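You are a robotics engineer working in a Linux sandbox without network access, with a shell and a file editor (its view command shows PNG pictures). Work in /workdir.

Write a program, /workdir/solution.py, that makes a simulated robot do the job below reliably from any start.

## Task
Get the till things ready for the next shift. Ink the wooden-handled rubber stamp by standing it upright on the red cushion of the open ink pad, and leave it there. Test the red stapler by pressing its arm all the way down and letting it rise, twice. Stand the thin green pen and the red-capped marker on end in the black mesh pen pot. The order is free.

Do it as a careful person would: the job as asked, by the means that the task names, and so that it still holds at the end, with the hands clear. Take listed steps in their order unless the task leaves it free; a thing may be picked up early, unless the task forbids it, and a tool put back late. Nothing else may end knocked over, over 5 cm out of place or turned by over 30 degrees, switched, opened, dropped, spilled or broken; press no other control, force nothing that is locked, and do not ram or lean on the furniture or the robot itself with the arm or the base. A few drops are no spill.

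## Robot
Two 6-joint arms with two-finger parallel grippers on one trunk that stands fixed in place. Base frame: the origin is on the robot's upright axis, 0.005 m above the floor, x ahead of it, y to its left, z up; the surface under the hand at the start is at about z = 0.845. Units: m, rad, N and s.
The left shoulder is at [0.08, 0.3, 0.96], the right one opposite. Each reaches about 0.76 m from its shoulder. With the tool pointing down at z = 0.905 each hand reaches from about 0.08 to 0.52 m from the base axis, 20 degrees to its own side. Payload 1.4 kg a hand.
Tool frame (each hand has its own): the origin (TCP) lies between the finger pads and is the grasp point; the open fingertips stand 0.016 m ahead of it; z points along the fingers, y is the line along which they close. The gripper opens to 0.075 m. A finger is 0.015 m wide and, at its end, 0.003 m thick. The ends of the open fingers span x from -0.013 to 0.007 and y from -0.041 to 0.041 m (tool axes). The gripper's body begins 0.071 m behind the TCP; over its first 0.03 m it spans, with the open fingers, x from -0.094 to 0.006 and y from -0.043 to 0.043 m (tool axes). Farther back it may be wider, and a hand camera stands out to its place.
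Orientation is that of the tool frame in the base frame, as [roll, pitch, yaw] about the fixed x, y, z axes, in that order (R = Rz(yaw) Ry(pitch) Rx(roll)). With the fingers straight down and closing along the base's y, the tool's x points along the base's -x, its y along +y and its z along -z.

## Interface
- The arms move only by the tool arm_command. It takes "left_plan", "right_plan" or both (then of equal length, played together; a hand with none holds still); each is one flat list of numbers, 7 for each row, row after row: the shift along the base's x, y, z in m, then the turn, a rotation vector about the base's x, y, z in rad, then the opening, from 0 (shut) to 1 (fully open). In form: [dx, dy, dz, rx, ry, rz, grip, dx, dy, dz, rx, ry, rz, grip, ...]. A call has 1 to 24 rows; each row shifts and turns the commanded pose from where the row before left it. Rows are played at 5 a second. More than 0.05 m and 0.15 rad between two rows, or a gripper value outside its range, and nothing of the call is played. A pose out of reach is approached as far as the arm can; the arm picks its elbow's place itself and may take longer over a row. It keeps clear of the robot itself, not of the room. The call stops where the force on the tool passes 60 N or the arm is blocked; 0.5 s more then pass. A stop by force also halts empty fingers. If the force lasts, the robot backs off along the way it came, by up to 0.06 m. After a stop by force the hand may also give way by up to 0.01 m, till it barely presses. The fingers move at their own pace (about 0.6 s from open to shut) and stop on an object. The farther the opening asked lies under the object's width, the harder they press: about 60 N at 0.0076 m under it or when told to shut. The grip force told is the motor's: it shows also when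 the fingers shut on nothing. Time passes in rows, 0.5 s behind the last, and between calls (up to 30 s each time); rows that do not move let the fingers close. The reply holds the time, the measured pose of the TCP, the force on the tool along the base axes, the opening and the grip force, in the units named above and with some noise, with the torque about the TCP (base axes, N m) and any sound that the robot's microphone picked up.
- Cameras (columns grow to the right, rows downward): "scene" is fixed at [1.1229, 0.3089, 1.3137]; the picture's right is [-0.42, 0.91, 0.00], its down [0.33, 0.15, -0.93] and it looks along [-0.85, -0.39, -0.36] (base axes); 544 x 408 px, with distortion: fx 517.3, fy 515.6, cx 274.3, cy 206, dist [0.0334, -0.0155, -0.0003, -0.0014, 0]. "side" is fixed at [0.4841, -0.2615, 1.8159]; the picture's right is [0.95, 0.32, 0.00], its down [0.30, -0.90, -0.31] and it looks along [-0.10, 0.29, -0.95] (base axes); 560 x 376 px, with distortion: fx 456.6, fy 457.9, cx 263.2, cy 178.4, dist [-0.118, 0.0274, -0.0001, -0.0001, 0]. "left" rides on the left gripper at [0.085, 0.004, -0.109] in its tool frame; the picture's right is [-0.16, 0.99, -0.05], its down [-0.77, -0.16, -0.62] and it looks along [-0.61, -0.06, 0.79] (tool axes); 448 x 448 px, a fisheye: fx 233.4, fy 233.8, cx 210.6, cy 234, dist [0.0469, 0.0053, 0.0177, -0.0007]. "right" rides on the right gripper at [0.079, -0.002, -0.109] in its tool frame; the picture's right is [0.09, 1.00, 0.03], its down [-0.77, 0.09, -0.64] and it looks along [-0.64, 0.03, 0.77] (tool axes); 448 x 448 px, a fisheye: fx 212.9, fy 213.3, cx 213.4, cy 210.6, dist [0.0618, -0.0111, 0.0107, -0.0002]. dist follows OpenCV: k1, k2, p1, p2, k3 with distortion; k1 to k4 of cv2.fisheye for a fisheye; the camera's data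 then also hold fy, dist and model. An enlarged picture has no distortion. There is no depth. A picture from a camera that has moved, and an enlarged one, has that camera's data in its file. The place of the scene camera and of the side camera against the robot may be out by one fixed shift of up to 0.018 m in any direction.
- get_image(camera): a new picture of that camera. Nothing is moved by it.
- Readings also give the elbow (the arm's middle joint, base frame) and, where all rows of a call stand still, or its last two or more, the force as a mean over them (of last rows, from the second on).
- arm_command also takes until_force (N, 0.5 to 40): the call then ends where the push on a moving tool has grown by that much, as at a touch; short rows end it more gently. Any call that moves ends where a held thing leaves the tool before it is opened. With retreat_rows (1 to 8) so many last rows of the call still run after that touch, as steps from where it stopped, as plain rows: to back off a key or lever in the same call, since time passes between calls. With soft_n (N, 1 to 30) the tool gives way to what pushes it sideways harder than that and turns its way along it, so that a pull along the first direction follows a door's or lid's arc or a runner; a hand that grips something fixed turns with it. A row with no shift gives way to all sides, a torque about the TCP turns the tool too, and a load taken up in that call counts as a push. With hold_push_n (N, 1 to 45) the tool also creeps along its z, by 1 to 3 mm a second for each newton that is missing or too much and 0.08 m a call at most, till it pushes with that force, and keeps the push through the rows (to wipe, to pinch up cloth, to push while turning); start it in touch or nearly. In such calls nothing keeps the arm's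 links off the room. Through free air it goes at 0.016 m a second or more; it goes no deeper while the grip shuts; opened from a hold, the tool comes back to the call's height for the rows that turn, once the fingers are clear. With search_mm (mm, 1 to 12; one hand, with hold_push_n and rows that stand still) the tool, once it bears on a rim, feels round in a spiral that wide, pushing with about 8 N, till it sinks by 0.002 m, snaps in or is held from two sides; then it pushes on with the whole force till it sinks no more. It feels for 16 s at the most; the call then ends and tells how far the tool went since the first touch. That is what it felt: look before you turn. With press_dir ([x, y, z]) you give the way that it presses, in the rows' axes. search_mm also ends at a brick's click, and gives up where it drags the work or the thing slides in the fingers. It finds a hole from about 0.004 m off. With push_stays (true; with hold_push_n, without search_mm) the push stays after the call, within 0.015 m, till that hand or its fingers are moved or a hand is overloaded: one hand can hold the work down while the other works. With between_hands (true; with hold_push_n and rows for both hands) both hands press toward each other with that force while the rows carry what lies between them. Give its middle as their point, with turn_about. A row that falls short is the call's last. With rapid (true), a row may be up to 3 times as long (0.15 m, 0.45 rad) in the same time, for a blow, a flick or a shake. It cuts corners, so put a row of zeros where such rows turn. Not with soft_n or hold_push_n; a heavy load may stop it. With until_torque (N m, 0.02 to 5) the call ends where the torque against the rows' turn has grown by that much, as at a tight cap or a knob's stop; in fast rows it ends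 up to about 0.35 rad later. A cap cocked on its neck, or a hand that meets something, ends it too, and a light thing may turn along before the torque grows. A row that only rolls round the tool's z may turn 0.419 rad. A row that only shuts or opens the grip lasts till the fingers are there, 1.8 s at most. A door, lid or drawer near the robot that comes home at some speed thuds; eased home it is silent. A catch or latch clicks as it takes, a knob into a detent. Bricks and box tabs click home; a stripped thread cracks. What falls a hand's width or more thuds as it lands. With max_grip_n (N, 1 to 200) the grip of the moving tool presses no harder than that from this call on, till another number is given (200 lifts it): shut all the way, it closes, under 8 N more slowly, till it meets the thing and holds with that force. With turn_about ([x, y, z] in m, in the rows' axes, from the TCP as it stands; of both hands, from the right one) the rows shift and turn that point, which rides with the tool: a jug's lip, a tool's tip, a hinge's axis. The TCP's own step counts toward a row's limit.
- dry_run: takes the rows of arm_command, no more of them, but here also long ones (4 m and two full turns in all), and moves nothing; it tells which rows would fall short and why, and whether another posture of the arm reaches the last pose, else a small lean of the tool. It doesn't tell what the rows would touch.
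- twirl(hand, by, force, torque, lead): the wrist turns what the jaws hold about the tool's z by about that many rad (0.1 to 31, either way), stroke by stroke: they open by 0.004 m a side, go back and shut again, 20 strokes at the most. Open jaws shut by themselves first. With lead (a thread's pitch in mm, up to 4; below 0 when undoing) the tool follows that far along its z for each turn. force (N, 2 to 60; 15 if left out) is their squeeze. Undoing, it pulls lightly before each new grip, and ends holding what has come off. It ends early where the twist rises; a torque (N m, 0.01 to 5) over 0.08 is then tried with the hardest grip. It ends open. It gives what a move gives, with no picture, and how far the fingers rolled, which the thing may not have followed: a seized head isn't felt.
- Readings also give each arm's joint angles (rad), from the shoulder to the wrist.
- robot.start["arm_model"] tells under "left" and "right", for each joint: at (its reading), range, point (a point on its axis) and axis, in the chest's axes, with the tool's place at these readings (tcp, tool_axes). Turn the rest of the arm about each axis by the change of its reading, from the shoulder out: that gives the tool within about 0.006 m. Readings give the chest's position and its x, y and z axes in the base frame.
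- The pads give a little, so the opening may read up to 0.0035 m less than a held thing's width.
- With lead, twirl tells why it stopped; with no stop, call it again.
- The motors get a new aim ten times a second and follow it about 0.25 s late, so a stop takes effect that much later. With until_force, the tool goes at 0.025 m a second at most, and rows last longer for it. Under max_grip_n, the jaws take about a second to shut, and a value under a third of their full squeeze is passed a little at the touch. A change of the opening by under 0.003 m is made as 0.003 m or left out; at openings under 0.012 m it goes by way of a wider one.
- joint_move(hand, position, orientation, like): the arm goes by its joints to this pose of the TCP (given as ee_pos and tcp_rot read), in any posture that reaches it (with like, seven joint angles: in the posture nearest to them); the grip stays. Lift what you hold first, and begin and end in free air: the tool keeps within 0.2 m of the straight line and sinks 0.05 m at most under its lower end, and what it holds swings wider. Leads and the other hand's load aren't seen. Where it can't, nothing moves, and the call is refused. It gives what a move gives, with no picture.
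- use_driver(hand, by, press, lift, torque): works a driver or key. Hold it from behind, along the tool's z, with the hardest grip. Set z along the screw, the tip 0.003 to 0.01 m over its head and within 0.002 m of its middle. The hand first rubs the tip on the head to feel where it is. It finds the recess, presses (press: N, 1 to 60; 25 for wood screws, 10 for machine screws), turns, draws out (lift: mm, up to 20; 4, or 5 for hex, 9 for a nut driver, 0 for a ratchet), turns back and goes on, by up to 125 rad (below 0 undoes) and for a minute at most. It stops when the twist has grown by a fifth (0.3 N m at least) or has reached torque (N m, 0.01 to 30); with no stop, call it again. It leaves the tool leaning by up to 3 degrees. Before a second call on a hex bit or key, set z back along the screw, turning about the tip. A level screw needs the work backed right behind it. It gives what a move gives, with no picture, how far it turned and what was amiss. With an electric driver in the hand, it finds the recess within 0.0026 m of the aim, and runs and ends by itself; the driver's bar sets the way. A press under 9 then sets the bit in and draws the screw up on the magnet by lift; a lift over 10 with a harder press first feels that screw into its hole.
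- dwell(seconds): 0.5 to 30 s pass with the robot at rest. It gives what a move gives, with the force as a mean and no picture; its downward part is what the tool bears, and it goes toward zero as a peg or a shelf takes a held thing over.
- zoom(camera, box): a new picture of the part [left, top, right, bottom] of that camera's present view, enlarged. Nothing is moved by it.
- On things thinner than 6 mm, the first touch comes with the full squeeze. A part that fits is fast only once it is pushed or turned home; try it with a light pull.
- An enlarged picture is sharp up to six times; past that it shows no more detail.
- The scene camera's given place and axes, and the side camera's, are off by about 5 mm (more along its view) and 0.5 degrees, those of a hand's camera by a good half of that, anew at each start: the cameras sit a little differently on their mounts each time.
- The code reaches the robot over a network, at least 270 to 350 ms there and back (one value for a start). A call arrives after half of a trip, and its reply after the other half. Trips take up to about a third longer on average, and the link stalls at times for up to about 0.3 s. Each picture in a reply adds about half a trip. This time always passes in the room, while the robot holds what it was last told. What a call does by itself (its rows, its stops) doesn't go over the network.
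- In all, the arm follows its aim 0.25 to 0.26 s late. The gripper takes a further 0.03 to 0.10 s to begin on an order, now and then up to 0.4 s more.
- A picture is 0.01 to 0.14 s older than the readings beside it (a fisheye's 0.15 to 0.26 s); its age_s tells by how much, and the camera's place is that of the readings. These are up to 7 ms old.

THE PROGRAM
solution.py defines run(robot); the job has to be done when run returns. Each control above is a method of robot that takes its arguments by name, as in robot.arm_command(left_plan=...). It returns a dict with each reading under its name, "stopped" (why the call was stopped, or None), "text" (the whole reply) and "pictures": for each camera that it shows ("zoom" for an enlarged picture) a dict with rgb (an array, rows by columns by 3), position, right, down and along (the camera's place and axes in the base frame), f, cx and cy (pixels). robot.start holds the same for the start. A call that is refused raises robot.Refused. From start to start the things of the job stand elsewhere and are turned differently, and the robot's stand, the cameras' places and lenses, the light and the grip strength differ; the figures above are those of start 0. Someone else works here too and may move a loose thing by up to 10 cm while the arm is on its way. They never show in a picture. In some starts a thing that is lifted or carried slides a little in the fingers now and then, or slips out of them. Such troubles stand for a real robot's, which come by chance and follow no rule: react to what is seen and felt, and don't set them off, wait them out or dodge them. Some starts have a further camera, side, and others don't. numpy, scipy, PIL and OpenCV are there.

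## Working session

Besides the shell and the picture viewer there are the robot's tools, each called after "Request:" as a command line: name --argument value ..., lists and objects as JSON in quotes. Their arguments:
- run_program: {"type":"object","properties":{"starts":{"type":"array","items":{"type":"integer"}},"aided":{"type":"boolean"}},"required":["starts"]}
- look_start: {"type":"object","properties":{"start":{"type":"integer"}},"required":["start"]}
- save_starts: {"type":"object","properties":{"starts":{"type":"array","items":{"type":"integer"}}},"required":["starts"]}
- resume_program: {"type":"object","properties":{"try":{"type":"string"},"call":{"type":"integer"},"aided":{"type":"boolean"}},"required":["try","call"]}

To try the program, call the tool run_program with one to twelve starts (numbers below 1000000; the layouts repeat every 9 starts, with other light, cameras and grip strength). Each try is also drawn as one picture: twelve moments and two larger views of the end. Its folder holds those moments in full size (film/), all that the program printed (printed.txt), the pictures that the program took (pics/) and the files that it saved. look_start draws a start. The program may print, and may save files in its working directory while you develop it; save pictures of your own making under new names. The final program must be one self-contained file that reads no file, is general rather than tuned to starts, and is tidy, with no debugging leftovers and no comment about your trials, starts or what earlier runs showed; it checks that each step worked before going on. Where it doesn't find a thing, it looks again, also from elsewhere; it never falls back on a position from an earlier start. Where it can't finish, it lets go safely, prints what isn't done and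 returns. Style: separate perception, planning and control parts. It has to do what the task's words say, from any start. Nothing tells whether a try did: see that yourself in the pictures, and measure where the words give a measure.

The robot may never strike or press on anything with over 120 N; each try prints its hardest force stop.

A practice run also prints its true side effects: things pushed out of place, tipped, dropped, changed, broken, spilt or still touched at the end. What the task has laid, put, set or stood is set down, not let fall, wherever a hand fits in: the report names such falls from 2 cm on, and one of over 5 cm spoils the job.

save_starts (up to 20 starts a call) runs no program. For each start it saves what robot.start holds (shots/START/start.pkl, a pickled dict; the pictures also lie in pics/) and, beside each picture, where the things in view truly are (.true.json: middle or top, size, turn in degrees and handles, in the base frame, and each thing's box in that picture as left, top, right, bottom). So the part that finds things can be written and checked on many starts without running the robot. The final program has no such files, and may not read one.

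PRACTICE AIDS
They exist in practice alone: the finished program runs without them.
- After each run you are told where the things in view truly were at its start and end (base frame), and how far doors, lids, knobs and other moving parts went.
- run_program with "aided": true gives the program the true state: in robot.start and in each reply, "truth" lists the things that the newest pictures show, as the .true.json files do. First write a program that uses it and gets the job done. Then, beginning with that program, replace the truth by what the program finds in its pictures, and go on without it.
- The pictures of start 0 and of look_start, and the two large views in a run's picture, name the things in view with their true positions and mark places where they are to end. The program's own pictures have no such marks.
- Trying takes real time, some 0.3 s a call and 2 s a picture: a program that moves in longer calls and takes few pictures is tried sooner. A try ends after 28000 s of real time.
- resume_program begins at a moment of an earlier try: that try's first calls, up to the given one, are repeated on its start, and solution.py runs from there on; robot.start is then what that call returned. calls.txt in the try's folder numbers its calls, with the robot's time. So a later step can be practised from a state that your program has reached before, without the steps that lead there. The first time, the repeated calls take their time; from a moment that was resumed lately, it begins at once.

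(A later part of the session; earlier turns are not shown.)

```bash
cd /workdir && ls -la . src dev runs && cat src/a_head.py src/b_shapes.py
```

```text
.:
total 44
drwxr-xr-x  8 agent agent 4096 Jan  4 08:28 .
drwxr-xr-x 22 root  root  4096 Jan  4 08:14 ..
drwxr-xr-x  3 agent agent 4096 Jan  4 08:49 dev
drwxr-xr-x  2 agent agent 4096 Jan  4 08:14 pics
drwxr-xr-x  8 agent agent 4096 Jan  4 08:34 runs
drwxr-xr-x 82 agent agent 4096 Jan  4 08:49 shots
-rw-r--r--  1 agent agent 8705 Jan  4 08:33 solution.py
drwxr-xr-x  2 agent agent 4096 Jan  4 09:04 src
drwxr-xr-x  3 agent agent 4096 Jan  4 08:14 start0

dev:
total 44
drwxr-xr-x 3 agent agent 4096 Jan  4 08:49 .
drwxr-xr-x 8 agent agent 4096 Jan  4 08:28 ..
-rw-r--r-- 1 agent agent 2273 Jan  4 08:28 base.py
-rw-r--r-- 1 agent agent  328 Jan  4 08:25 common.py
-rw-r--r-- 1 agent agent 1292 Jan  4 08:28 e1.py
-rw-r--r-- 1 agent agent 2816 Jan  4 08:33 e2.py
-rw-r--r-- 1 agent agent 1214 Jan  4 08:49 lib.py
-rw-r--r-- 1 agent agent  668 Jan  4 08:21 mont.py
-rw-r--r-- 1 agent agent 2103 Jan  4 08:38 shapes0.py
-rw-r--r-- 1 agent agent  854 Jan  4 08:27 tile.py
drwxr-xr-x 2 agent agent 4096 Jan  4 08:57 v

runs:
total 32
drwxr-xr-x 8 agent agent 4096 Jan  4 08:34 .
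drwxr-xr-x 8 agent agent 4096 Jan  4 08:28 ..
drwxr-xr-x 4 agent agent 4096 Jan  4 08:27 003_start0
drwxr-xr-x 4 agent agent 4096 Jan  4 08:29 004_start11
drwxr-xr-x 4 agent agent 4096 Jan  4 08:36 005_start12
drwxr-xr-x 4 agent agent 4096 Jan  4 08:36 005_start3
drwxr-xr-x 4 agent agent 4096 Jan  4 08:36 005_start4
drwxr-xr-x 4 agent agent 4096 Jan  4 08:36 005_start7

src:
total 84
drwxr-xr-x 2 agent agent  4096 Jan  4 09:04 .
drwxr-xr-x 8 agent agent  4096 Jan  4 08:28 ..
-rw-r--r-- 1 agent agent  1455 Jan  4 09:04 a_head.py
-rw-r--r-- 1 agent agent  5991 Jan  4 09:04 b_shapes.py
-rw-r--r-- 1 agent agent 12183 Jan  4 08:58 c_view.py
-rw-r--r-- 1 agent agent  3574 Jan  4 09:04 d_search.py
-rw-r--r-- 1 agent agent  9402 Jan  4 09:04 e_belief.py
-rw-r--r-- 1 agent agent  7251 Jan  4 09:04 f_eyes.py
-rw-r--r-- 1 agent agent 23429 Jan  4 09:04 g_plan.py
-rw-r--r-- 1 agent agent  3616 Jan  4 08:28 kin.py
"""Gets the till things ready: inks the stamp, tests the stapler, stands pen and marker in the pot.

Perception fits outline models of the things to the pictures and keeps one joint estimate of the
things, the counter and the errors of the cameras and arms.  Planning searches grasps, placements and
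paths against an arm model.  Control plays them and feels for contact.  The job ties these together
and checks each step.
"""
import itertools
from dataclasses import dataclass, replace
from functools import cached_property

import cv2
import numpy as np
from scipy.spatial.transform import Rotation as Rot

UP = np.array([0.0, 0.0, 1.0])
FLAT = np.array([1.0, 1.0, 0.0])
DEG = np.pi / 180
SIDES = ("left", "right")


def unit(v):
    v = np.asarray(v, float)
    return v / np.maximum(np.linalg.norm(v, axis=-1, keepdims=True), 1e-12)


def turn(vector):
    return Rot.from_rotvec(vector).as_matrix()


def turn_between(first, second):
    """Rotation vector, in base axes, that takes orientation `first` to `second`."""
    return Rot.from_matrix(second @ first.T).as_rotvec()


def frame_along(axis):
    """An orientation whose x is `axis` and whose y is level."""
    side = unit(np.cross(UP, axis) + [0, 1e-9, 0])
    return np.stack([axis, side, np.cross(axis, side)], -1)


def ramp(x, zero, one):
    return np.clip((x - zero) / (one - zero), 0.0, 1.0)


def wrap(angle, period=2 * np.pi):
    return (angle + period / 2) % period - period / 2


# ======================================================================================================
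# Perception: what the things look like
# ======================================================================================================

def lathe(profile, axis):
    """Points of a solid of revolution; `profile` holds (place along the axis, radius) in mm."""
    angle = np.linspace(0, 2 * np.pi, 36, endpoint=False)
    rings = [np.stack([np.full(36, place), radius * np.cos(angle), radius * np.sin(angle)], 1)
             for place, radius in profile]
    return np.roll(np.concatenate(rings), axis, axis=1) / 1000


def rounded(half_a, half_b, radius):
    """Points round a rectangle with rounded corners."""
    angle = np.linspace(0, np.pi / 2, 5)
    arc = np.stack([half_a - radius + radius * np.cos(angle), half_b - radius + radius * np.sin(angle)], 1)
    return np.concatenate([arc * sign for sign in itertools.product((1, -1), repeat=2)])


def slab(length, width, corner, levels):
    """Points of a level block; `levels` holds (height, inset), all in mm."""
    return np.concatenate([np.insert(rounded(length / 2 - inset, width / 2 - inset, corner), 2, z, axis=1)
                           for z, inset in levels]) / 1000


def beam(sections):
    """Points of a bar along x; `sections` holds (x, half width, bottom, top, edge radius) in mm."""
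    return np.concatenate([np.insert(rounded(half, (top - low) / 2, edge) + [0, (top + low) / 2], 0, x, axis=1)
                           for x, half, low, top, edge in sections]) / 1000


def finger_parts(sections):
    """Both open fingers; `sections` holds (z, x of the straight edge, x of the slanted edge, thickness) in mm."""
    rings = np.array([[(a, 37.5, z), (a, 37.5 + t, z), (b, 37.5, z), (b, 37.5 + t / 2, z)] for z, a, b, t in sections])
    colours = ["dark"] * (len(rings) - 2) + ["unused"]
    return tuple((colour, rings[k:k + 2].reshape(-1, 3) * [1, sign, 1] / 1000)
                 for sign in (1, -1) for k, colour in enumerate(colours))


@dataclass(frozen=True, eq=False)
class Shape:
    """A kind of thing at its usual size.  Its x axis runs lengthwise, its z axis up."""
    parts: tuple            # (colour, points of a convex piece)
    bulk: tuple             # boxes to keep clear of: (middle, half sizes, corner radius)
    period: float           # turn about z after which it looks the same (0: round)
    size_spread: float      # by how much the size may differ
    rest: float = 0.0       # height of the origin over what it rests on
    see_through: bool = False

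    @cached_property
    def points(self):
        return np.concatenate([points for _, points in self.parts])

    @cached_property
    def middle(self):
        return (self.points.min(0) + self.points.max(0)) / 2

    @cached_property
    def radius(self):
        return np.linalg.norm(self.points - self.middle, axis=1).max()


STAPLER_ARM = [(-73, 8, 43.5, 53, 4.5), (-69.5, 15.4, 44, 53.7, 4.8), (-55, 17.8, 40.2, 56, 7.8),
               (-30, 18.6, 38.2, 56.4, 8.3), (0, 18.5, 35, 53.7, 8.3), (30, 18.3, 30, 48.6, 8.3),
               (65.5, 17.1, 23.6, 40.4, 8.3), (69.5, 10.3, 25, 36.6, 5.7)]

SHAPES = {
    "stamp": Shape(
        parts=(("wood", slab(62, 32, 4.5, [(3.5, 1), (5, 0), (15, 0), (17, 2)])),
               ("wood", lathe([(17, 9.7), (34, 6.8)], 2)),
               ("wood", lathe([(34, 6.8), (43, 9.9)], 2)),
               ("wood", lathe([(43, 9.9), (56, 15), (62, 15.2), (68, 13.2), (73, 9.8), (76.5, 4), (78, 0.5)], 2))),
        bulk=(((0, 0, 0.009), (0.031, 0.016, 0.009), 0.003), ((0, 0, 0.039), (0.015, 0.015, 0.039), 0.015)),
        period=np.pi, size_spread=0.02),
    "pad": Shape(
        parts=(("red", slab(100, 62.2, 1.5, [(14, 0)])),),
        bulk=(((0, 0, 0.008), (0.055, 0.036, 0.008), 0.003), ((0, 0, 0.005), (0.055, 0.108, 0.005), 0.003)),
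        period=np.pi, size_spread=0.02),
    "stapler": Shape(
        parts=(("red", beam(STAPLER_ARM[:4])), ("red", beam(STAPLER_ARM[3:5])), ("red", beam(STAPLER_ARM[4:]))),
        bulk=(((-0.03, 0, 0.028), (0.046, 0.019, 0.028), 0.01), ((0.03, 0, 0.024), (0.046, 0.019, 0.024), 0.01)),
        period=2 * np.pi, size_spread=0.06),
    "marker": Shape(
        parts=(("red", lathe([(-67, 7.4), (-65.5, 8.4), (-58.7, 8.4)], 0)),
               ("white", lathe([(-58.7, 8.4), (18.8, 8.4)], 0)),
               ("red", lathe([(20.8, 9.1), (63, 9.1), (67, 7.8)], 0))),
        bulk=(((0, 0, 0), (0.067, 0.01, 0.009), 0.002),),
        period=2 * np.pi, size_spread=0.04, rest=0.009),
    "pen": Shape(
        parts=(("plain", lathe([(-70.5, 2.2), (-61.6, 2.4)], 0)),
               ("green", lathe([(-61.6, 3.5), (-58.6, 4.7), (19.3, 4.7)], 0)),
               ("plain", lathe([(19.3, 4.7), (52, 4.2), (70.5, 0.6)], 0))),
        bulk=(((0, 0, 0), (0.0705, 0.006, 0.005), 0.002),),
        period=2 * np.pi, size_spread=0.04, rest=0.005),
    "pot": Shape(
        parts=(("black", lathe([(0, 39.5), (9.4, 39.5)], 2)),
               ("black", lathe([(96, 39.6), (97, 39.6)], 2)),
               ("black", lathe([(0, 39.2), (97, 39.2)], 2))),
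        bulk=(((0, 0, 0.0485), (0.04, 0.04, 0.0485), 0.04),),
        period=0.0, size_spread=0.04, see_through=True),
    "fingers": Shape(
        parts=finger_parts([(16, 4.4, -0.6, 4), (6.8, 6.9, -11.7, 4), (-11.2, 6.9, -24.5, 7), (-31.2, 6.9, -37, 15),
                            (-60, 6.9, -90, 27)]),
        bulk=(), period=0.0, size_spread=0.001),
}


@dataclass(eq=False)
class Thing:
    """A thing with its pose in the base frame."""
    name: str
    pos: np.ndarray
    rot: np.ndarray
    size: float = 1.0

    @property
    def shape(self):
        return SHAPES[self.name]

    @property
    def middle(self):
        return self.place(self.shape.middle)

    @property
    def yaw(self):
        return np.arctan2(self.rot[1, 0], self.rot[0, 0])

    def place(self, body_points):
        return self.pos + self.size * np.asarray(body_points) @ self.rot.T
```

```bash
cd /workdir && cat src/c_view.py src/d_search.py
```

```text
# ======================================================================================================
# Perception: pictures
# ======================================================================================================

class View:
    """One picture with its lens and the best known pose of its camera."""

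    def __init__(self, camera, picture):
        self.camera, self.lens = camera, picture
        self.told = (np.array(picture["position"], float),
                     Rot.from_matrix(np.stack([picture[k] for k in ("right", "down", "along")], 1)).as_matrix())
        self.pos, self.rot = self.told
        self.levels = [np.asarray(picture["rgb"], np.float32) / 255]
        self.levels += [cv2.GaussianBlur(self.levels[0], (0, 0), 0.42 * 1.5 ** k) for k in range(1, 7)]
        self.height, self.width = self.levels[0].shape[:2]
        self.clear = np.ones((self.height, self.width), np.float32)
        if picture.get("model") == "fisheye":
            row, column = np.indices(self.clear.shape)
            self.clear[np.hypot(column - picture["cx"], row - picture["cy"]) > 0.55 * self.width] = 0

    def pixels(self, rays):
        """Pixel places of directions given in the camera's axes."""
        lens = self.lens
        x, y, z = np.moveaxis(rays, -1, 0)
        k = lens.get("dist")
        if lens.get("model") == "fisheye":
            off = np.maximum(np.hypot(x, y), 1e-9)
            angle = np.minimum(np.arctan2(off, z), 1.6)
            gain = angle * np.polyval([*k[3::-1], 1], angle ** 2) / off
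            x, y = x * gain, y * gain
        else:
            x, y = np.clip([x, y] / np.maximum(z, 1e-3), -3, 3)
            if k is not None:
                r2 = np.minimum(x * x + y * y, 1.0)
                gain = np.polyval([k[4], k[1], k[0], 1], r2)
                x, y = (x * gain + 2 * k[2] * x * y + k[3] * (r2 + 2 * x * x),
                        y * gain + k[2] * (r2 + 2 * y * y) + 2 * k[3] * x * y)
        return np.stack([lens["cx"] + lens["f"] * x, lens["cy"] + lens.get("fy", lens["f"]) * y], -1)

    def project(self, points):
        return self.pixels((np.asarray(points) - self.pos) @ self.rot)

    def shows(self, points):
        column, row = np.moveaxis(np.rint(self.project(points)).astype(int), -1, 0)
        inside = (column >= 0) & (column < self.width) & (row >= 0) & (row < self.height)
        return inside & (self.clear[row.clip(0, self.height - 1), column.clip(0, self.width - 1)] > 0)

    def grain(self, point):
        """Size of one pixel at a point, in m."""
        return np.linalg.norm(point - self.pos) / self.lens["f"]


def colour_likeness(lab, ground):
    """How well each pixel fits each colour name, from 0 to 1, beside a background of colour `ground`."""
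    light, a, b = np.moveaxis(lab, -1, 0)
    hue, chroma = np.arctan2(b, a) / DEG, np.hypot(a, b)
    return {
        "red": ramp(a - 0.2 * b - 0.4 * max(ground[1], 0), 1, 9),
        "green": ramp(-a - 0.1 * b + 0.5 * ground[1], 2, 9),
        "white": ramp(light - 0.6 * ground[0], 8, 26) * ramp(np.abs(a), 26, 16) * ramp(chroma - 0.5 * light, 14, 4),
        "wood": ramp(chroma - 0.15 * light, 6, 16) * ramp(hue, 32, 46) * ramp(hue, 102, 90),
        "black": ramp(chroma - 0.5 * np.hypot(*ground[1:]), 20, 10) * ramp(light - ground[0], 24, 10),
        "dark": np.ones_like(light),
        "plain": np.ones_like(light),
    }


# How L, a and b change on leaving a piece, for the colours where that is known.
OUTWARD_STEP = {"red": (0, -1, 0), "green": (0, 1, 0), "white": (-1, 0, 0), "dark": (1, 0, 0.6)}


def sample(image, pixels):
    """Values of an image between its pixels, for a two-dimensional array of places."""
    return cv2.remap(image, pixels.astype(np.float32), None, cv2.INTER_LINEAR)


def saturate(strength):
    return strength ** 2 / (strength ** 2 + 1.3 ** 2)


class Patch:
    """A square, undistorted cut-out of a view, aimed at a point and `grain` metres to the pixel there."""

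    def __init__(self, view, aim, radius, grain):
        self.view, self.grain = view, grain
        self.half = int(np.ceil(radius / grain))
        ahead = (aim - view.pos) @ view.rot
        self.focal = np.linalg.norm(ahead) / grain
        across = unit(np.cross([0, 1, 0], ahead))
        self.frame = np.stack([across, np.cross(unit(ahead), across), unit(ahead)], 1)
        row, column = np.indices((2 * self.half + 1,) * 2)
        source = view.pixels(self.rays(np.stack([column, row], -1))).astype(np.float32)
        level = int(np.clip(np.rint(np.log(grain / view.grain(aim)) / np.log(1.5)), 0, len(view.levels) - 1))
        self.rgb = cv2.remap(view.levels[level], source, None, cv2.INTER_LINEAR, borderMode=cv2.BORDER_REPLICATE)
        self.clear = cv2.remap(view.clear, source, None, cv2.INTER_NEAREST)
        self.lab = cv2.GaussianBlur(cv2.cvtColor(self.rgb, cv2.COLOR_RGB2Lab), (0, 0), 0.7)
        self.slopes = [cv2.Scharr(self.lab, -1, 1 - k, k) / 32 for k in (0, 1)]
        self.likeness = colour_likeness(self.lab, np.median(self.lab[::3, ::3].reshape(-1, 3), axis=0))
        self.maps = {}

    def rays(self, pixels):
        """Directions, in the camera's axes, of patch pixels."""
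        flat = (pixels - self.half) / self.focal
        return np.concatenate([flat, np.ones_like(flat[..., :1])], -1) @ self.frame.T

    def project(self, points):
        local = (points - self.view.pos) @ self.view.rot @ self.frame
        return self.half + self.focal * local[..., :2] / np.maximum(local[..., 2:], 0.01)

    def outline(self, thing, spacing):
        """Evenly spaced samples of the visible outline: body points, pixels, outward normals, colours."""
        hulls = []
        for colour, body in thing.shape.parts:
            world = thing.place(body)
            pixels = self.project(world).astype(np.float32)
            order = cv2.convexHull(pixels, returnPoints=False)[:, 0]
            order = np.append(order, order[0])
            sides = np.diff(pixels[order], axis=0)
            hulls.append((colour, body[order], pixels[order], unit(sides[:, ::-1] * [1, -1]),
                          np.linalg.norm(sides, axis=1), world.mean(0)))
        found = []
        for index, (colour, body, corners, normals, lengths, middle) in enumerate(hulls):
            run = np.append(0, np.cumsum(lengths))
            count = max(int(run[-1] * self.grain / spacing), 4)
            at = (np.arange(count) + 0.5) * run[-1] / count
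            side = np.searchsorted(run, at).clip(1, len(lengths)) - 1
            share = ((at - run[side]) / np.maximum(lengths[side], 1e-9))[:, None]
            points = body[side] + share * (body[side + 1] - body[side])
            pixels, keep = self.project(thing.place(points)), np.full(count, colour != "unused")
            for other, (colour2, _, corners2, normals2, _, middle2) in enumerate(hulls):
                in_front = (middle2 - middle) @ ((middle + middle2) / 2 - self.view.pos) < 0
                if other != index and not thing.shape.see_through and (colour2 in (colour, "unused") or in_front):
                    outside = (pixels @ normals2.T - (corners2[:-1] * normals2).sum(1)).max(1)
                    keep &= outside > 0.0003 / self.grain
            found.append((points[keep], pixels[keep], normals[side][keep], np.full(keep.sum(), colour)))
        return [np.concatenate(column) for column in zip(*found)]

    def hide(self, solids):
        """Marks what convex solids cover, unless they stand well behind the point aimed at."""
        for points in solids:
            local = (points - self.view.pos) @ self.view.rot @ self.frame
            if 0.01 < local[:, 2].mean() < self.focal * self.grain + 0.03:
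                pixels = self.project(points).clip(-5000, 5000).astype(np.int32)
                cv2.fillConvexPoly(self.clear, cv2.convexHull(pixels), 0)

    def edge_strength(self, colour, pixels, normals, smear=(0,)):
        """How clearly a piece of that colour ends at these places, facing the way of the normals."""
        along = normals[..., ::-1] * [1, -1]
        dx, dy = (np.mean([sample(slope, pixels + k * along) for k in smear], 0) for slope in self.slopes)
        across = dx * normals[..., :1] + dy * normals[..., 1:]
        squared = (across ** 2).sum(-1)
        facing = squared / ((dx ** 2 + dy ** 2).sum(-1) + 1e-6)
        if colour in OUTWARD_STEP:
            step = np.maximum(across @ np.float32(OUTWARD_STEP[colour]), 0)
        else:
            step = np.sqrt(squared) * (1.6 if colour == "black" else 1.0)
        return step * facing ** 4, sample(self.likeness[colour], pixels - 1.7 * normals)

    def evidence_map(self, colour, direction):
        """Evidence at each pixel for an edge facing one of sixteen ways, widened by a pixel."""
        if (colour, direction) not in self.maps:
            normal = np.array([np.cos(direction * np.pi / 8), np.sin(direction * np.pi / 8)], np.float32)
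            pixels = np.stack(np.indices(self.clear.shape, np.float32)[::-1], -1)
            strength, likeness = self.edge_strength(colour, pixels, normal)
            sharp = (saturate(strength) * likeness).astype(np.float32)
            wide = 0.3 * sharp + 0.7 * cv2.dilate(sharp, np.ones((3, 3)))
            self.maps[colour, direction] = np.pad(np.where(self.clear > 0, wide, 0.2), self.half)
        return self.maps[colour, direction]

    def slide(self, thing, reach):
        """Slides the thing's outline over the patch; gives the best score and its shift in pixels."""
        _, pixels, normals, colours = self.outline(thing, max(0.004, 2.5 * self.grain))
        n = min(int(np.ceil(reach / self.grain)), self.half)
        directions = np.rint(np.arctan2(normals[:, 1], normals[:, 0]) * 8 / np.pi).astype(int) % 16
        places = np.rint(pixels).astype(int).clip(0, 2 * self.half) + self.half
        weights = np.where(colours == "plain", 0.4, 1.0)
        total = np.zeros((2 * n + 1,) * 2, np.float32)
        for (x, y), direction, colour, weight in zip(places, directions, colours, weights):
            total += weight * self.evidence_map(colour, direction)[y - n:y + n + 1, x - n:x + n + 1]
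        row, column = np.unravel_index(total.argmax(), total.shape)
        return total.max() / max(weights.sum(), 1), np.array([column - n, row - n], float)

    def edges(self, thing, window):
        """Seeks the thing's edges within `window` pixels of its outline."""
        points, pixels, normals, colours = self.outline(thing, max(0.002, 1.5 * self.grain))
        steps = np.arange(-window - 0.5, window + 0.51, 0.25)
        offsets, evidence = np.zeros(len(points)), np.zeros(len(points))
        for colour in set(colours):
            own = colours == colour
            strength, likeness = self.edge_strength(
                colour, pixels[own, None] + steps[:, None] * normals[own, None], normals[own, None], (-1.5, 0, 1.5))
            peak = np.pad((strength[:, 1:-1] >= strength[:, :-2]) & (strength[:, 1:-1] > strength[:, 2:]),
                          ((0, 0), (1, 1)))
            best = (peak * np.sqrt(strength) * likeness / (1 + (steps / window) ** 2)).argmax(1)
            offsets[own] = steps[best]
            evidence[own] = (peak * saturate(strength) * likeness)[np.arange(own.sum()), best]
        weights = np.where(colours == "plain", 0.4, 1.0)
        seen = weights * (sample(self.clear, pixels[None])[0] > 0.99)
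        return Edges(points, self.planes(pixels + offsets[:, None] * normals, normals), evidence * seen,
                     support=(evidence * seen).sum() / max(seen.sum(), 1), seen=seen.sum() / max(weights.sum(), 1))

    def planes(self, pixels, normals):
        """Normals, in the camera's axes, of the planes through the lens and these bits of edge."""
        return unit(np.cross(self.rays(pixels), self.rays(pixels + normals[:, ::-1] * [1, -1])))


@dataclass
class Edges:
    """Points of a thing, each with the plane through the lens in which it was seen."""
    points: np.ndarray
    planes: np.ndarray
    weights: np.ndarray
    support: float = 0.0    # how much of the outline in sight the picture bears out
    seen: float = 0.0       # how much of the outline is in sight


# ======================================================================================================
# Perception: searching the counter
# ======================================================================================================

WORK_AREA = np.array([(x, y) for x in np.arange(0.25, 0.86, 0.05) for y in np.arange(-0.5, 0.51, 0.05)])


def resting_poses(name):
    """For each face that a thing may rest on, its orientations, each with the height of its origin."""
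    shape = SHAPES[name]
    yaws = np.arange(0, shape.period, 0.01 / shape.radius) if shape.period else [0.0]
    yield [(turn(yaw * UP), shape.rest) for yaw in yaws]
    if name == "stamp":
        yield [(turn(yaw * UP) @ turn([np.pi / 2, 0, 0]), 0.016) for yaw in np.arange(0, 2 * np.pi, 0.2)]


def standing_poses(name, size, pot):
    """Poses of a pen with either end on the pot's floor and its side on the rim."""
    shape = SHAPES[name]
    half, room = shape.points[:, 0].max() * size, POT_BORE * pot.size - shape.rest * size
    steps = np.linspace(-room, room, 7)
    feet = [np.array([x, y, POT_FLOOR]) for x in steps for y in steps if np.hypot(x, y) < 1.06 * room]
    poses = []
    for foot, angle, sign in itertools.product(feet, np.arange(0, 360, 15) * DEG, (1, -1)):
        axis = unit([room * np.cos(angle), room * np.sin(angle), POT_RIM * pot.size] - foot)
        poses.append(Thing(name, pot.pos + foot + half * axis, frame_along(sign * axis), size))
    return poses


def look_alikes(thing):
    """The thing, and the same turned end for end about its largest coloured piece if that differs."""
    if thing.shape.period <= np.pi:
        return [thing]
    pivot, flip = thing.place([-0.02, 0, 0]), turn(np.pi * UP)
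    pivot = thing.middle if thing.name == "stapler" else pivot
    return [thing, replace(thing, pos=pivot + flip @ (thing.pos - pivot), rot=flip @ thing.rot)]


def worth_a_look(patch, name):
    """Whether the thing's colours show near the middle of the patch."""
    n = int((0.03 + 0.5 * SHAPES[name].radius) / patch.grain)
    middle = (slice(max(patch.half - n, 0), patch.half + n + 1),) * 2
    return all(((patch.likeness[colour] * patch.clear)[middle] > 0.8).sum() * patch.grain ** 2 > 0.012 ** 2
               for colour, _ in SHAPES[name].parts)


def search(view, name, counter, solids, size, poses):
    """The likeliest poses of a thing on the counter in one view, best first."""
    shape, found = SHAPES[name], []
    for x, y in WORK_AREA:
        tries = [Thing(name, np.array([x, y, counter + height * size]), rot, size) for rot, height in poses]
        aim = np.mean([thing.middle for thing in tries], 0)
        if not view.shows(aim) or view.grain(aim) > 0.0035:
            continue
        patch = Patch(view, aim, shape.radius * size + 0.035, max(view.grain(aim), 0.0018))
        if not worth_a_look(patch, name):
            continue
        patch.hide(solids)
        score, shift, thing = max(((*patch.slide(thing, 0.03), thing) for thing in tries), key=lambda m: m[0])
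        ray = view.rot @ patch.rays(patch.half + shift)
        moved = view.pos + ray * (aim[2] - view.pos[2]) / min(ray[2], -1e-3) - aim
        if np.linalg.norm(moved) < 0.06:
            found.append((score, replace(thing, pos=thing.pos + moved * FLAT)))
    best = []
    for score, thing in sorted(found, key=lambda m: -m[0]):
        if all(np.linalg.norm(thing.pos - other.pos) > 0.03 for _, other in best):
            best.append((score, thing))
    return [thing for score, thing in best[:3] if score > max(0.45, best[0][0] - 0.2)]
```

```bash
cd /workdir && cat src/e_belief.py src/f_eyes.py
```

```text
# ======================================================================================================
# Perception: one joint estimate of the counter, the things and the errors of cameras and arms
# ======================================================================================================

def spread(shift, height, tilt, yaw):
    """Standard deviations of a pose, from mm and degrees."""
    return np.array([shift / 1000, shift / 1000, height / 1000, tilt * DEG, tilt * DEG, yaw * DEG])


FIXED_CAMERA_ERROR = spread(9, 9, 0.5, 0.5)
HAND_CAMERA_ERROR = spread(2.5, 2.5, 0.3, 0.3)
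ARM_ERROR = spread(6, 6, 2.5, 2.5)      # lasting: a shift, and turns about the three axes of the wrist
ARM_SAG = spread(3, 3, 0.9, 0.9)        # changes with posture and load


class Belief:
    """A Kalman filter over poses.  A thing rests on the counter or rides in a hand."""

    def __init__(self, cameras, counter, wrist_axes):
        self.wrist_axes = wrist_axes
        self.blocks, self.anchors, self.readings = {}, {}, {}
        errors = {"counter": [0.012]}
        errors.update({name: [*spread(1, 1, 1, 1), shape.size_spread] for name, shape in SHAPES.items()})
        errors.update({side + " arm": ARM_ERROR for side in SIDES})
        errors.update({side + " sag": ARM_SAG for side in SIDES})
        errors.update({camera: HAND_CAMERA_ERROR if camera in SIDES else FIXED_CAMERA_ERROR for camera in cameras})
        for name, error in errors.items():
            self.blocks[name] = np.arange(len(error)) + sum(map(len, self.blocks.values()))
        self.cov = np.diag(np.concatenate(list(errors.values())) ** 2)
        self.mean = np.zeros(len(self.cov))
        self.mean[0] = counter

    def copy(self):
        twin = object.__new__(Belief)
        twin.adopt(self)
        return twin

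    def adopt(self, other):
        vars(self).update({name: value.copy() for name, value in vars(other).items()})

    @property
    def counter(self):
        return self.mean[0]

    def corrected(self, block, pos, rot):
        error = self.mean[self.blocks[block]]
        return pos + error[:3], turn(error[3:6]) @ rot

    def arm_error(self, side, pos, rot):
        lasting, sag = self.mean[self.blocks[side + " arm"]], self.mean[self.blocks[side + " sag"]]
        return lasting[:3] + sag[:3], turn(self.wrist_axes[side](pos, rot) @ lasting[3:] + sag[3:])

    def hand(self, side):
        """Where a tool truly is."""
        pos, rot = self.readings[side]
        shift, twist = self.arm_error(side, pos, rot)
        return pos + shift, twist @ rot

    def as_read(self, side, pos, rot):
        """What an arm reads when its tool is truly at these poses."""
        shift, twist = self.arm_error(side, pos, rot)
        return pos - shift, np.swapaxes(twist, -1, -2) @ rot

    def camera(self, view):
        if view.camera not in SIDES:
            return self.corrected(view.camera, *view.told)
        read_pos, read_rot = self.readings[view.camera]
        pos, rot = self.corrected(view.camera, (view.told[0] - read_pos) @ read_rot, read_rot.T @ view.told[1])
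        hand_pos, hand_rot = self.hand(view.camera)
        return hand_pos + hand_rot @ pos, hand_rot @ rot

    def thing(self, name):
        pos, rot, holder = self.anchors[name]
        size = self.size(name)
        if holder is None:
            return Thing(name, *self.corrected(name, pos * [1, 1, size] + self.counter * UP, rot), size)
        pos, rot = self.corrected(name, turn(self.mean[self.blocks[name][3:6]]) @ pos, rot)
        hand_pos, hand_rot = self.hand(holder)
        return Thing(name, hand_pos + hand_rot @ pos, hand_rot @ rot, size)

    def holder(self, name):
        return self.anchors[name][2]

    def things(self, *but):
        return [self.thing(name) for name in self.anchors if name not in (*but, "fingers")]

    def size(self, name):
        return np.exp(self.mean[self.blocks[name][6]])

    def put(self, thing, error, holder=None):
        """Starts a thing's pose afresh; what is known of its size stays."""
        if holder is None:
            pos, rot = (thing.pos - self.counter * UP) / [1, 1, self.size(thing.name)], thing.rot
        else:
            hand_pos, hand_rot = self.hand(holder)
            pos, rot = (thing.pos - hand_pos) @ hand_rot, hand_rot.T @ thing.rot
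        self.anchors[thing.name] = (pos, rot, holder)
        block = self.blocks[thing.name][:6]
        self.mean[block], self.cov[block], self.cov[:, block] = 0, 0, 0
        self.loosen(thing.name, error)

    def loosen(self, block, error):
        index = self.blocks[block][:6]
        self.cov[index, index] += np.square(error) + 1e-12

    def fade(self, block, share, error):
        """Keeps only a share of an error that is known to wander within the given spread."""
        index = self.blocks[block]
        self.mean[index] *= share
        self.cov[index] *= share
        self.cov[:, index] *= share
        self.loosen(block, error * np.sqrt(1 - share ** 2))

    def in_camera(self, view, name, points):
        pos, rot = self.camera(view)
        return (self.thing(name).place(points) - pos) @ rot

    def slopes(self, view, name, points):
        """Points of a thing in the camera's axes, and how they move with each unknown."""
        base = self.in_camera(view, name, points)
        arms = [side + kind for side in SIDES for kind in (" arm", " sag") if side in (view.camera, self.holder(name))]
        slopes = np.zeros((*base.shape, len(self.mean)))
        for k in np.concatenate([self.blocks[block] for block in ["counter", name, view.camera, *arms]]):
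            self.mean[k] += 1e-5
            slopes[..., k] = (self.in_camera(view, name, points) - base) / 1e-5
            self.mean[k] -= 1e-5
        return base, slopes

    def doubt(self, view, name):
        """Standard deviation, in m, of where the thing will show across the line of sight."""
        base, slopes = self.slopes(view, name, SHAPES[name].middle)
        across = (np.eye(3) - np.outer(unit(base), unit(base))) @ slopes
        return np.sqrt(np.linalg.eigvalsh(across @ self.cov @ across.T)[-1])

    def absorb(self, prior, view, name, edges, noise):
        """One step of an iterated, outlier-proof update of `prior` by edges good to `noise` metres."""
        base, slopes = self.slopes(view, name, edges.points)
        miss, slope = (base * edges.planes).sum(1), np.einsum("nk,nks->ns", edges.planes, slopes)
        # Neighbouring samples err alike, so the whole outline counts as about twelve.
        weights = edges.weights * 12 / max(len(miss), 12) / noise ** 2 / (1 + (miss / (1.5 * noise)) ** 2)
        information = slope.T @ (slope * weights[:, None])
        cov = np.linalg.solve(np.eye(len(self.mean)) + prior.cov @ information, prior.cov)
        self.mean = prior.mean + cov @ slope.T @ (weights * (slope @ (self.mean - prior.mean) - miss))
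        self.cov = (cov + cov.T) / 2
        view.pos, view.rot = self.camera(view)

    def surprise(self, prior):
        """How many standard deviations this estimate lies from an earlier one."""
        step = self.mean - prior.mean
        return np.sqrt(max(step @ np.linalg.solve(prior.cov, step), 0))


def variants(belief, name):
    """The thing in the turns and sizes that it may well have."""
    thing, block = belief.thing(name), belief.blocks[name]
    holder = belief.holder(name)
    axes = np.eye(3) if holder is None else belief.hand(holder)[1]
    step = 0.005 / thing.shape.radius
    counts = np.minimum(np.rint(2 * np.sqrt(np.diag(belief.cov)[block[3:6]]) / step), 6)
    turns = itertools.product(*(np.arange(-n, n + 1) * step for n in counts))
    rots = [turn(axes @ vector) @ thing.rot for vector in turns]
    return [replace(thing, pos=thing.middle - thing.size * rot @ thing.shape.middle, rot=rot) for rot in rots]


def fit(prior, view, name, solids):
    """Fits a thing to a view near where it is expected.  Gives the new belief and the edges, or None."""
    belief = prior.copy()
    view.pos, view.rot = belief.camera(view)
    thing = belief.thing(name)
    if view.shows(thing.place(thing.shape.points)).mean() < 0.25:
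        return None
    radius, reach = thing.shape.radius * thing.size, np.clip(3 * belief.doubt(view, name), 0.006, 0.06)
    grain = max(view.grain(thing.middle), 0.0013)
    coarse = Patch(view, thing.middle, 1.25 * radius + reach, grain)
    coarse.hide(solids)
    _, shift, match = max(((*coarse.slide(t, reach), t) for t in variants(belief, name)), key=lambda m: m[0])
    points, pixels, normals, _ = coarse.outline(match, 0.004)
    matched = Edges(points, coarse.planes(pixels + shift, normals), np.ones(len(points)))
    for noise in (8 * grain, 3 * grain, 1.5 * grain):
        belief.absorb(prior, view, name, replace(matched, weights=matched.weights * (noise / grain) ** 2), noise)
    for window in (4, 3, 3):
        belief.absorb(prior, view, name, coarse.edges(belief.thing(name), window), grain)
    thing = belief.thing(name)
    fine = Patch(view, thing.middle, 1.25 * radius + 0.008, max(view.grain(thing.middle), 0.0006))
    fine.hide(solids)
    for window in (4, 3, 2):
        belief.absorb(prior, view, name, fine.edges(belief.thing(name), window), 0.0003 + 0.5 * fine.grain)
    edges = fine.edges(belief.thing(name), max(1.0, 0.001 / fine.grain))
    view.pos, view.rot = prior.camera(view)
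    return belief, edges


# ======================================================================================================
# Perception: taking pictures and keeping the estimate up to date
# ======================================================================================================

JOB_THINGS = ("pad", "marker", "stapler", "stamp", "pen", "pot")
NUDGE = spread(1.5, 0.1, 0.1, 1)                                # of a resting thing between two looks
SLIDE = np.array([0.002, 0.0003, 0.002, 0.5 * DEG, 3 * DEG, 0.5 * DEG])     # of a held thing, in tool axes
POT_FLOOR, POT_RIM, POT_BORE = 0.004, 0.097, 0.037


class Eyes:
    def __init__(self, robot, belief, arms):
        self.robot, self.belief, self.arms = robot, belief, arms
        self.fixed = {camera: View(camera, picture) for camera, picture in robot.start["pictures"].items()
                      if camera not in SIDES}

    def picture(self, camera):
        view = View(camera, self.robot.get_image(camera=camera)["pictures"][camera])
        view.pos, view.rot = self.belief.camera(view)
        return view

    def close_ups(self, *names):
        """An enlarged picture of these things from each fixed camera that has them in view."""
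        things = [self.belief.thing(name) for name in names]
        points = np.concatenate([thing.place(thing.shape.points) for thing in things])
        views = []
        for camera, whole in self.fixed.items():
            whole.pos, whole.rot = self.belief.camera(whole)
            if whole.shows(points).mean() < 0.25:
                continue
            pixels, full = whole.project(points), np.array([whole.width, whole.height])
            span = np.ptp(pixels, axis=0) + 0.08 / whole.grain(points.mean(0))
            half = full * np.clip((span / full).max(), 1 / 5, 1) / 2
            middle = np.clip((pixels.min(0) + pixels.max(0)) / 2, half, full - half)
            box = [int(v) for v in (*(middle - half), *(middle + half))]
            views.append(View(camera, self.robot.zoom(camera=camera, box=box)["pictures"]["zoom"]))
            views[-1].pos, views[-1].rot = whole.pos, whole.rot
        return views

    def solids(self, belief, view, name):
        """Convex pieces of the robot and of other things that may hide a thing."""
        if name == "fingers":
            return []
        pieces = [thing.place(points) for thing in belief.things(name, "pad", "pot") for _, points in thing.shape.parts]
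        for side, arm in self.arms.items():
            pos, rot = belief.hand(side)
            hand = arm.body.pieces(arm.gap)
            balls = [np.column_stack([pos + b[:, :3] @ rot.T, b[:, 3]]) for b in hand]
            balls = balls[:3] if view.camera == side else balls + arm.body.links(arm.joints)
            pieces += [(b[:, None, :3] + b[:, None, 3:] * np.vstack([np.eye(3), -np.eye(3)])).reshape(-1, 3)
                       for b in balls]
        return pieces

    def weigh(self, belief, view, name):
        """Takes a view into `belief` if it bears the thing out.  Gives a vote: above 0 for, below 0 against."""
        thing = belief.thing(name)
        view.pos, view.rot = belief.camera(view)
        grazing = name == "pad" and unit(view.pos - thing.middle)[2] < 0.2
        result = None
        if view.grain(thing.middle) < 0.003 and not grazing:
            result = fit(belief, view, name, self.solids(belief, view, name))
        if result is None or result[1].seen < 0.3:
            return 0.0
        fitted, edges = result
        vote = edges.seen * (edges.support - 0.5 - 0.1 * max(fitted.surprise(belief) - 4.5, 0))
        TRACE("fit", view, name, belief, fitted, edges, vote)
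        if vote > 0:
            belief.adopt(fitted)
        return max(vote, -0.4)

    def confirm(self, name, views):
        """Whether the views show the thing about where it was; its pose is refined if so."""
        belief = self.belief.copy()
        belief.loosen(name, SLIDE if belief.holder(name) else NUDGE)
        votes = [self.weigh(belief, view, name) for view in views]
        if sum(votes) + max(votes, default=0) > 0.05:
            self.belief.adopt(belief)
            return True
        return False

    def glance(self, side, *but):
        """A picture from a hand; what shows in it tells where that hand truly is."""
        view = self.picture(side)
        if self.arms[side].gap > 0.074:
            self.belief.put(Thing("fingers", *self.belief.hand(side)), spread(0.3, 0.3, 0.1, 0.1), side)
            self.weigh(self.belief, view, "fingers")
        resting = [thing for thing in self.belief.things(*but) if not self.belief.holder(thing.name)]
        view.misses = [thing.name for thing in sorted(resting, key=lambda t: np.linalg.norm(t.middle - view.pos))
                       if self.weigh(self.belief, view, thing.name) < -0.15]
        return view

    def overview(self):
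        """Whole pictures from all cameras, the steepest first."""
        fixed = sorted(self.fixed, key=lambda camera: self.fixed[camera].rot[2, 2])
        return [self.picture(camera) for camera in fixed] + [self.glance(side) for side in SIDES]

    def find(self, name, views):
        """Searches the counter for a thing and checks each find against all views."""
        self.belief.anchors.pop(name, None)
        best, best_vote = None, 0.25
        for poses in resting_poses(name):
            for view in views:
                view.pos, view.rot = self.belief.camera(view)
                solids = self.solids(self.belief, view, name)
                for guess in search(view, name, self.belief.counter, solids, self.belief.size(name), poses):
                    for thing in look_alikes(guess):
                        belief = self.belief.copy()
                        belief.put(thing, spread(25, 0.3, 0.3, 8))
                        vote = sum(self.weigh(belief, v, name) for v in sorted(views, key=lambda v: v is not view))
                        TRACE("guess", name, thing, vote)
                        if vote > best_vote:
                            best, best_vote = belief, vote
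                if best_vote > 0.6:
                    break
            if best_vote > 0.6:
                break
        if best is not None:
            self.belief.adopt(best)
        return best is not None

    def find_in_pot(self, name, views):
        """Looks for a pen that stands in the pot, leaning on its rim."""
        pot, size = self.belief.thing("pot"), self.belief.size(name)
        tries = standing_poses(name, size, pot)
        scores = []
        for view in views:
            view.pos, view.rot = self.belief.camera(view)
            aim = pot.place([0, 0, 0.065])
            if view.shows(aim):
                patch = Patch(view, aim, 0.1, max(view.grain(aim), 0.0018))
                patch.hide(self.solids(self.belief, view, name))
                scores.append([patch.slide(thing, 0.003)[0] for thing in tries])
        if not scores:
            return False
        scores = np.array(scores)
        best = scores.sum(0).argmax()
        TRACE("in pot", name, tries[best], scores[:, best], views)
        if scores[:, best].max() < 0.5:
            return False
        self.belief.put(tries[best], spread(3, 2, 3, 3))
        return True
```

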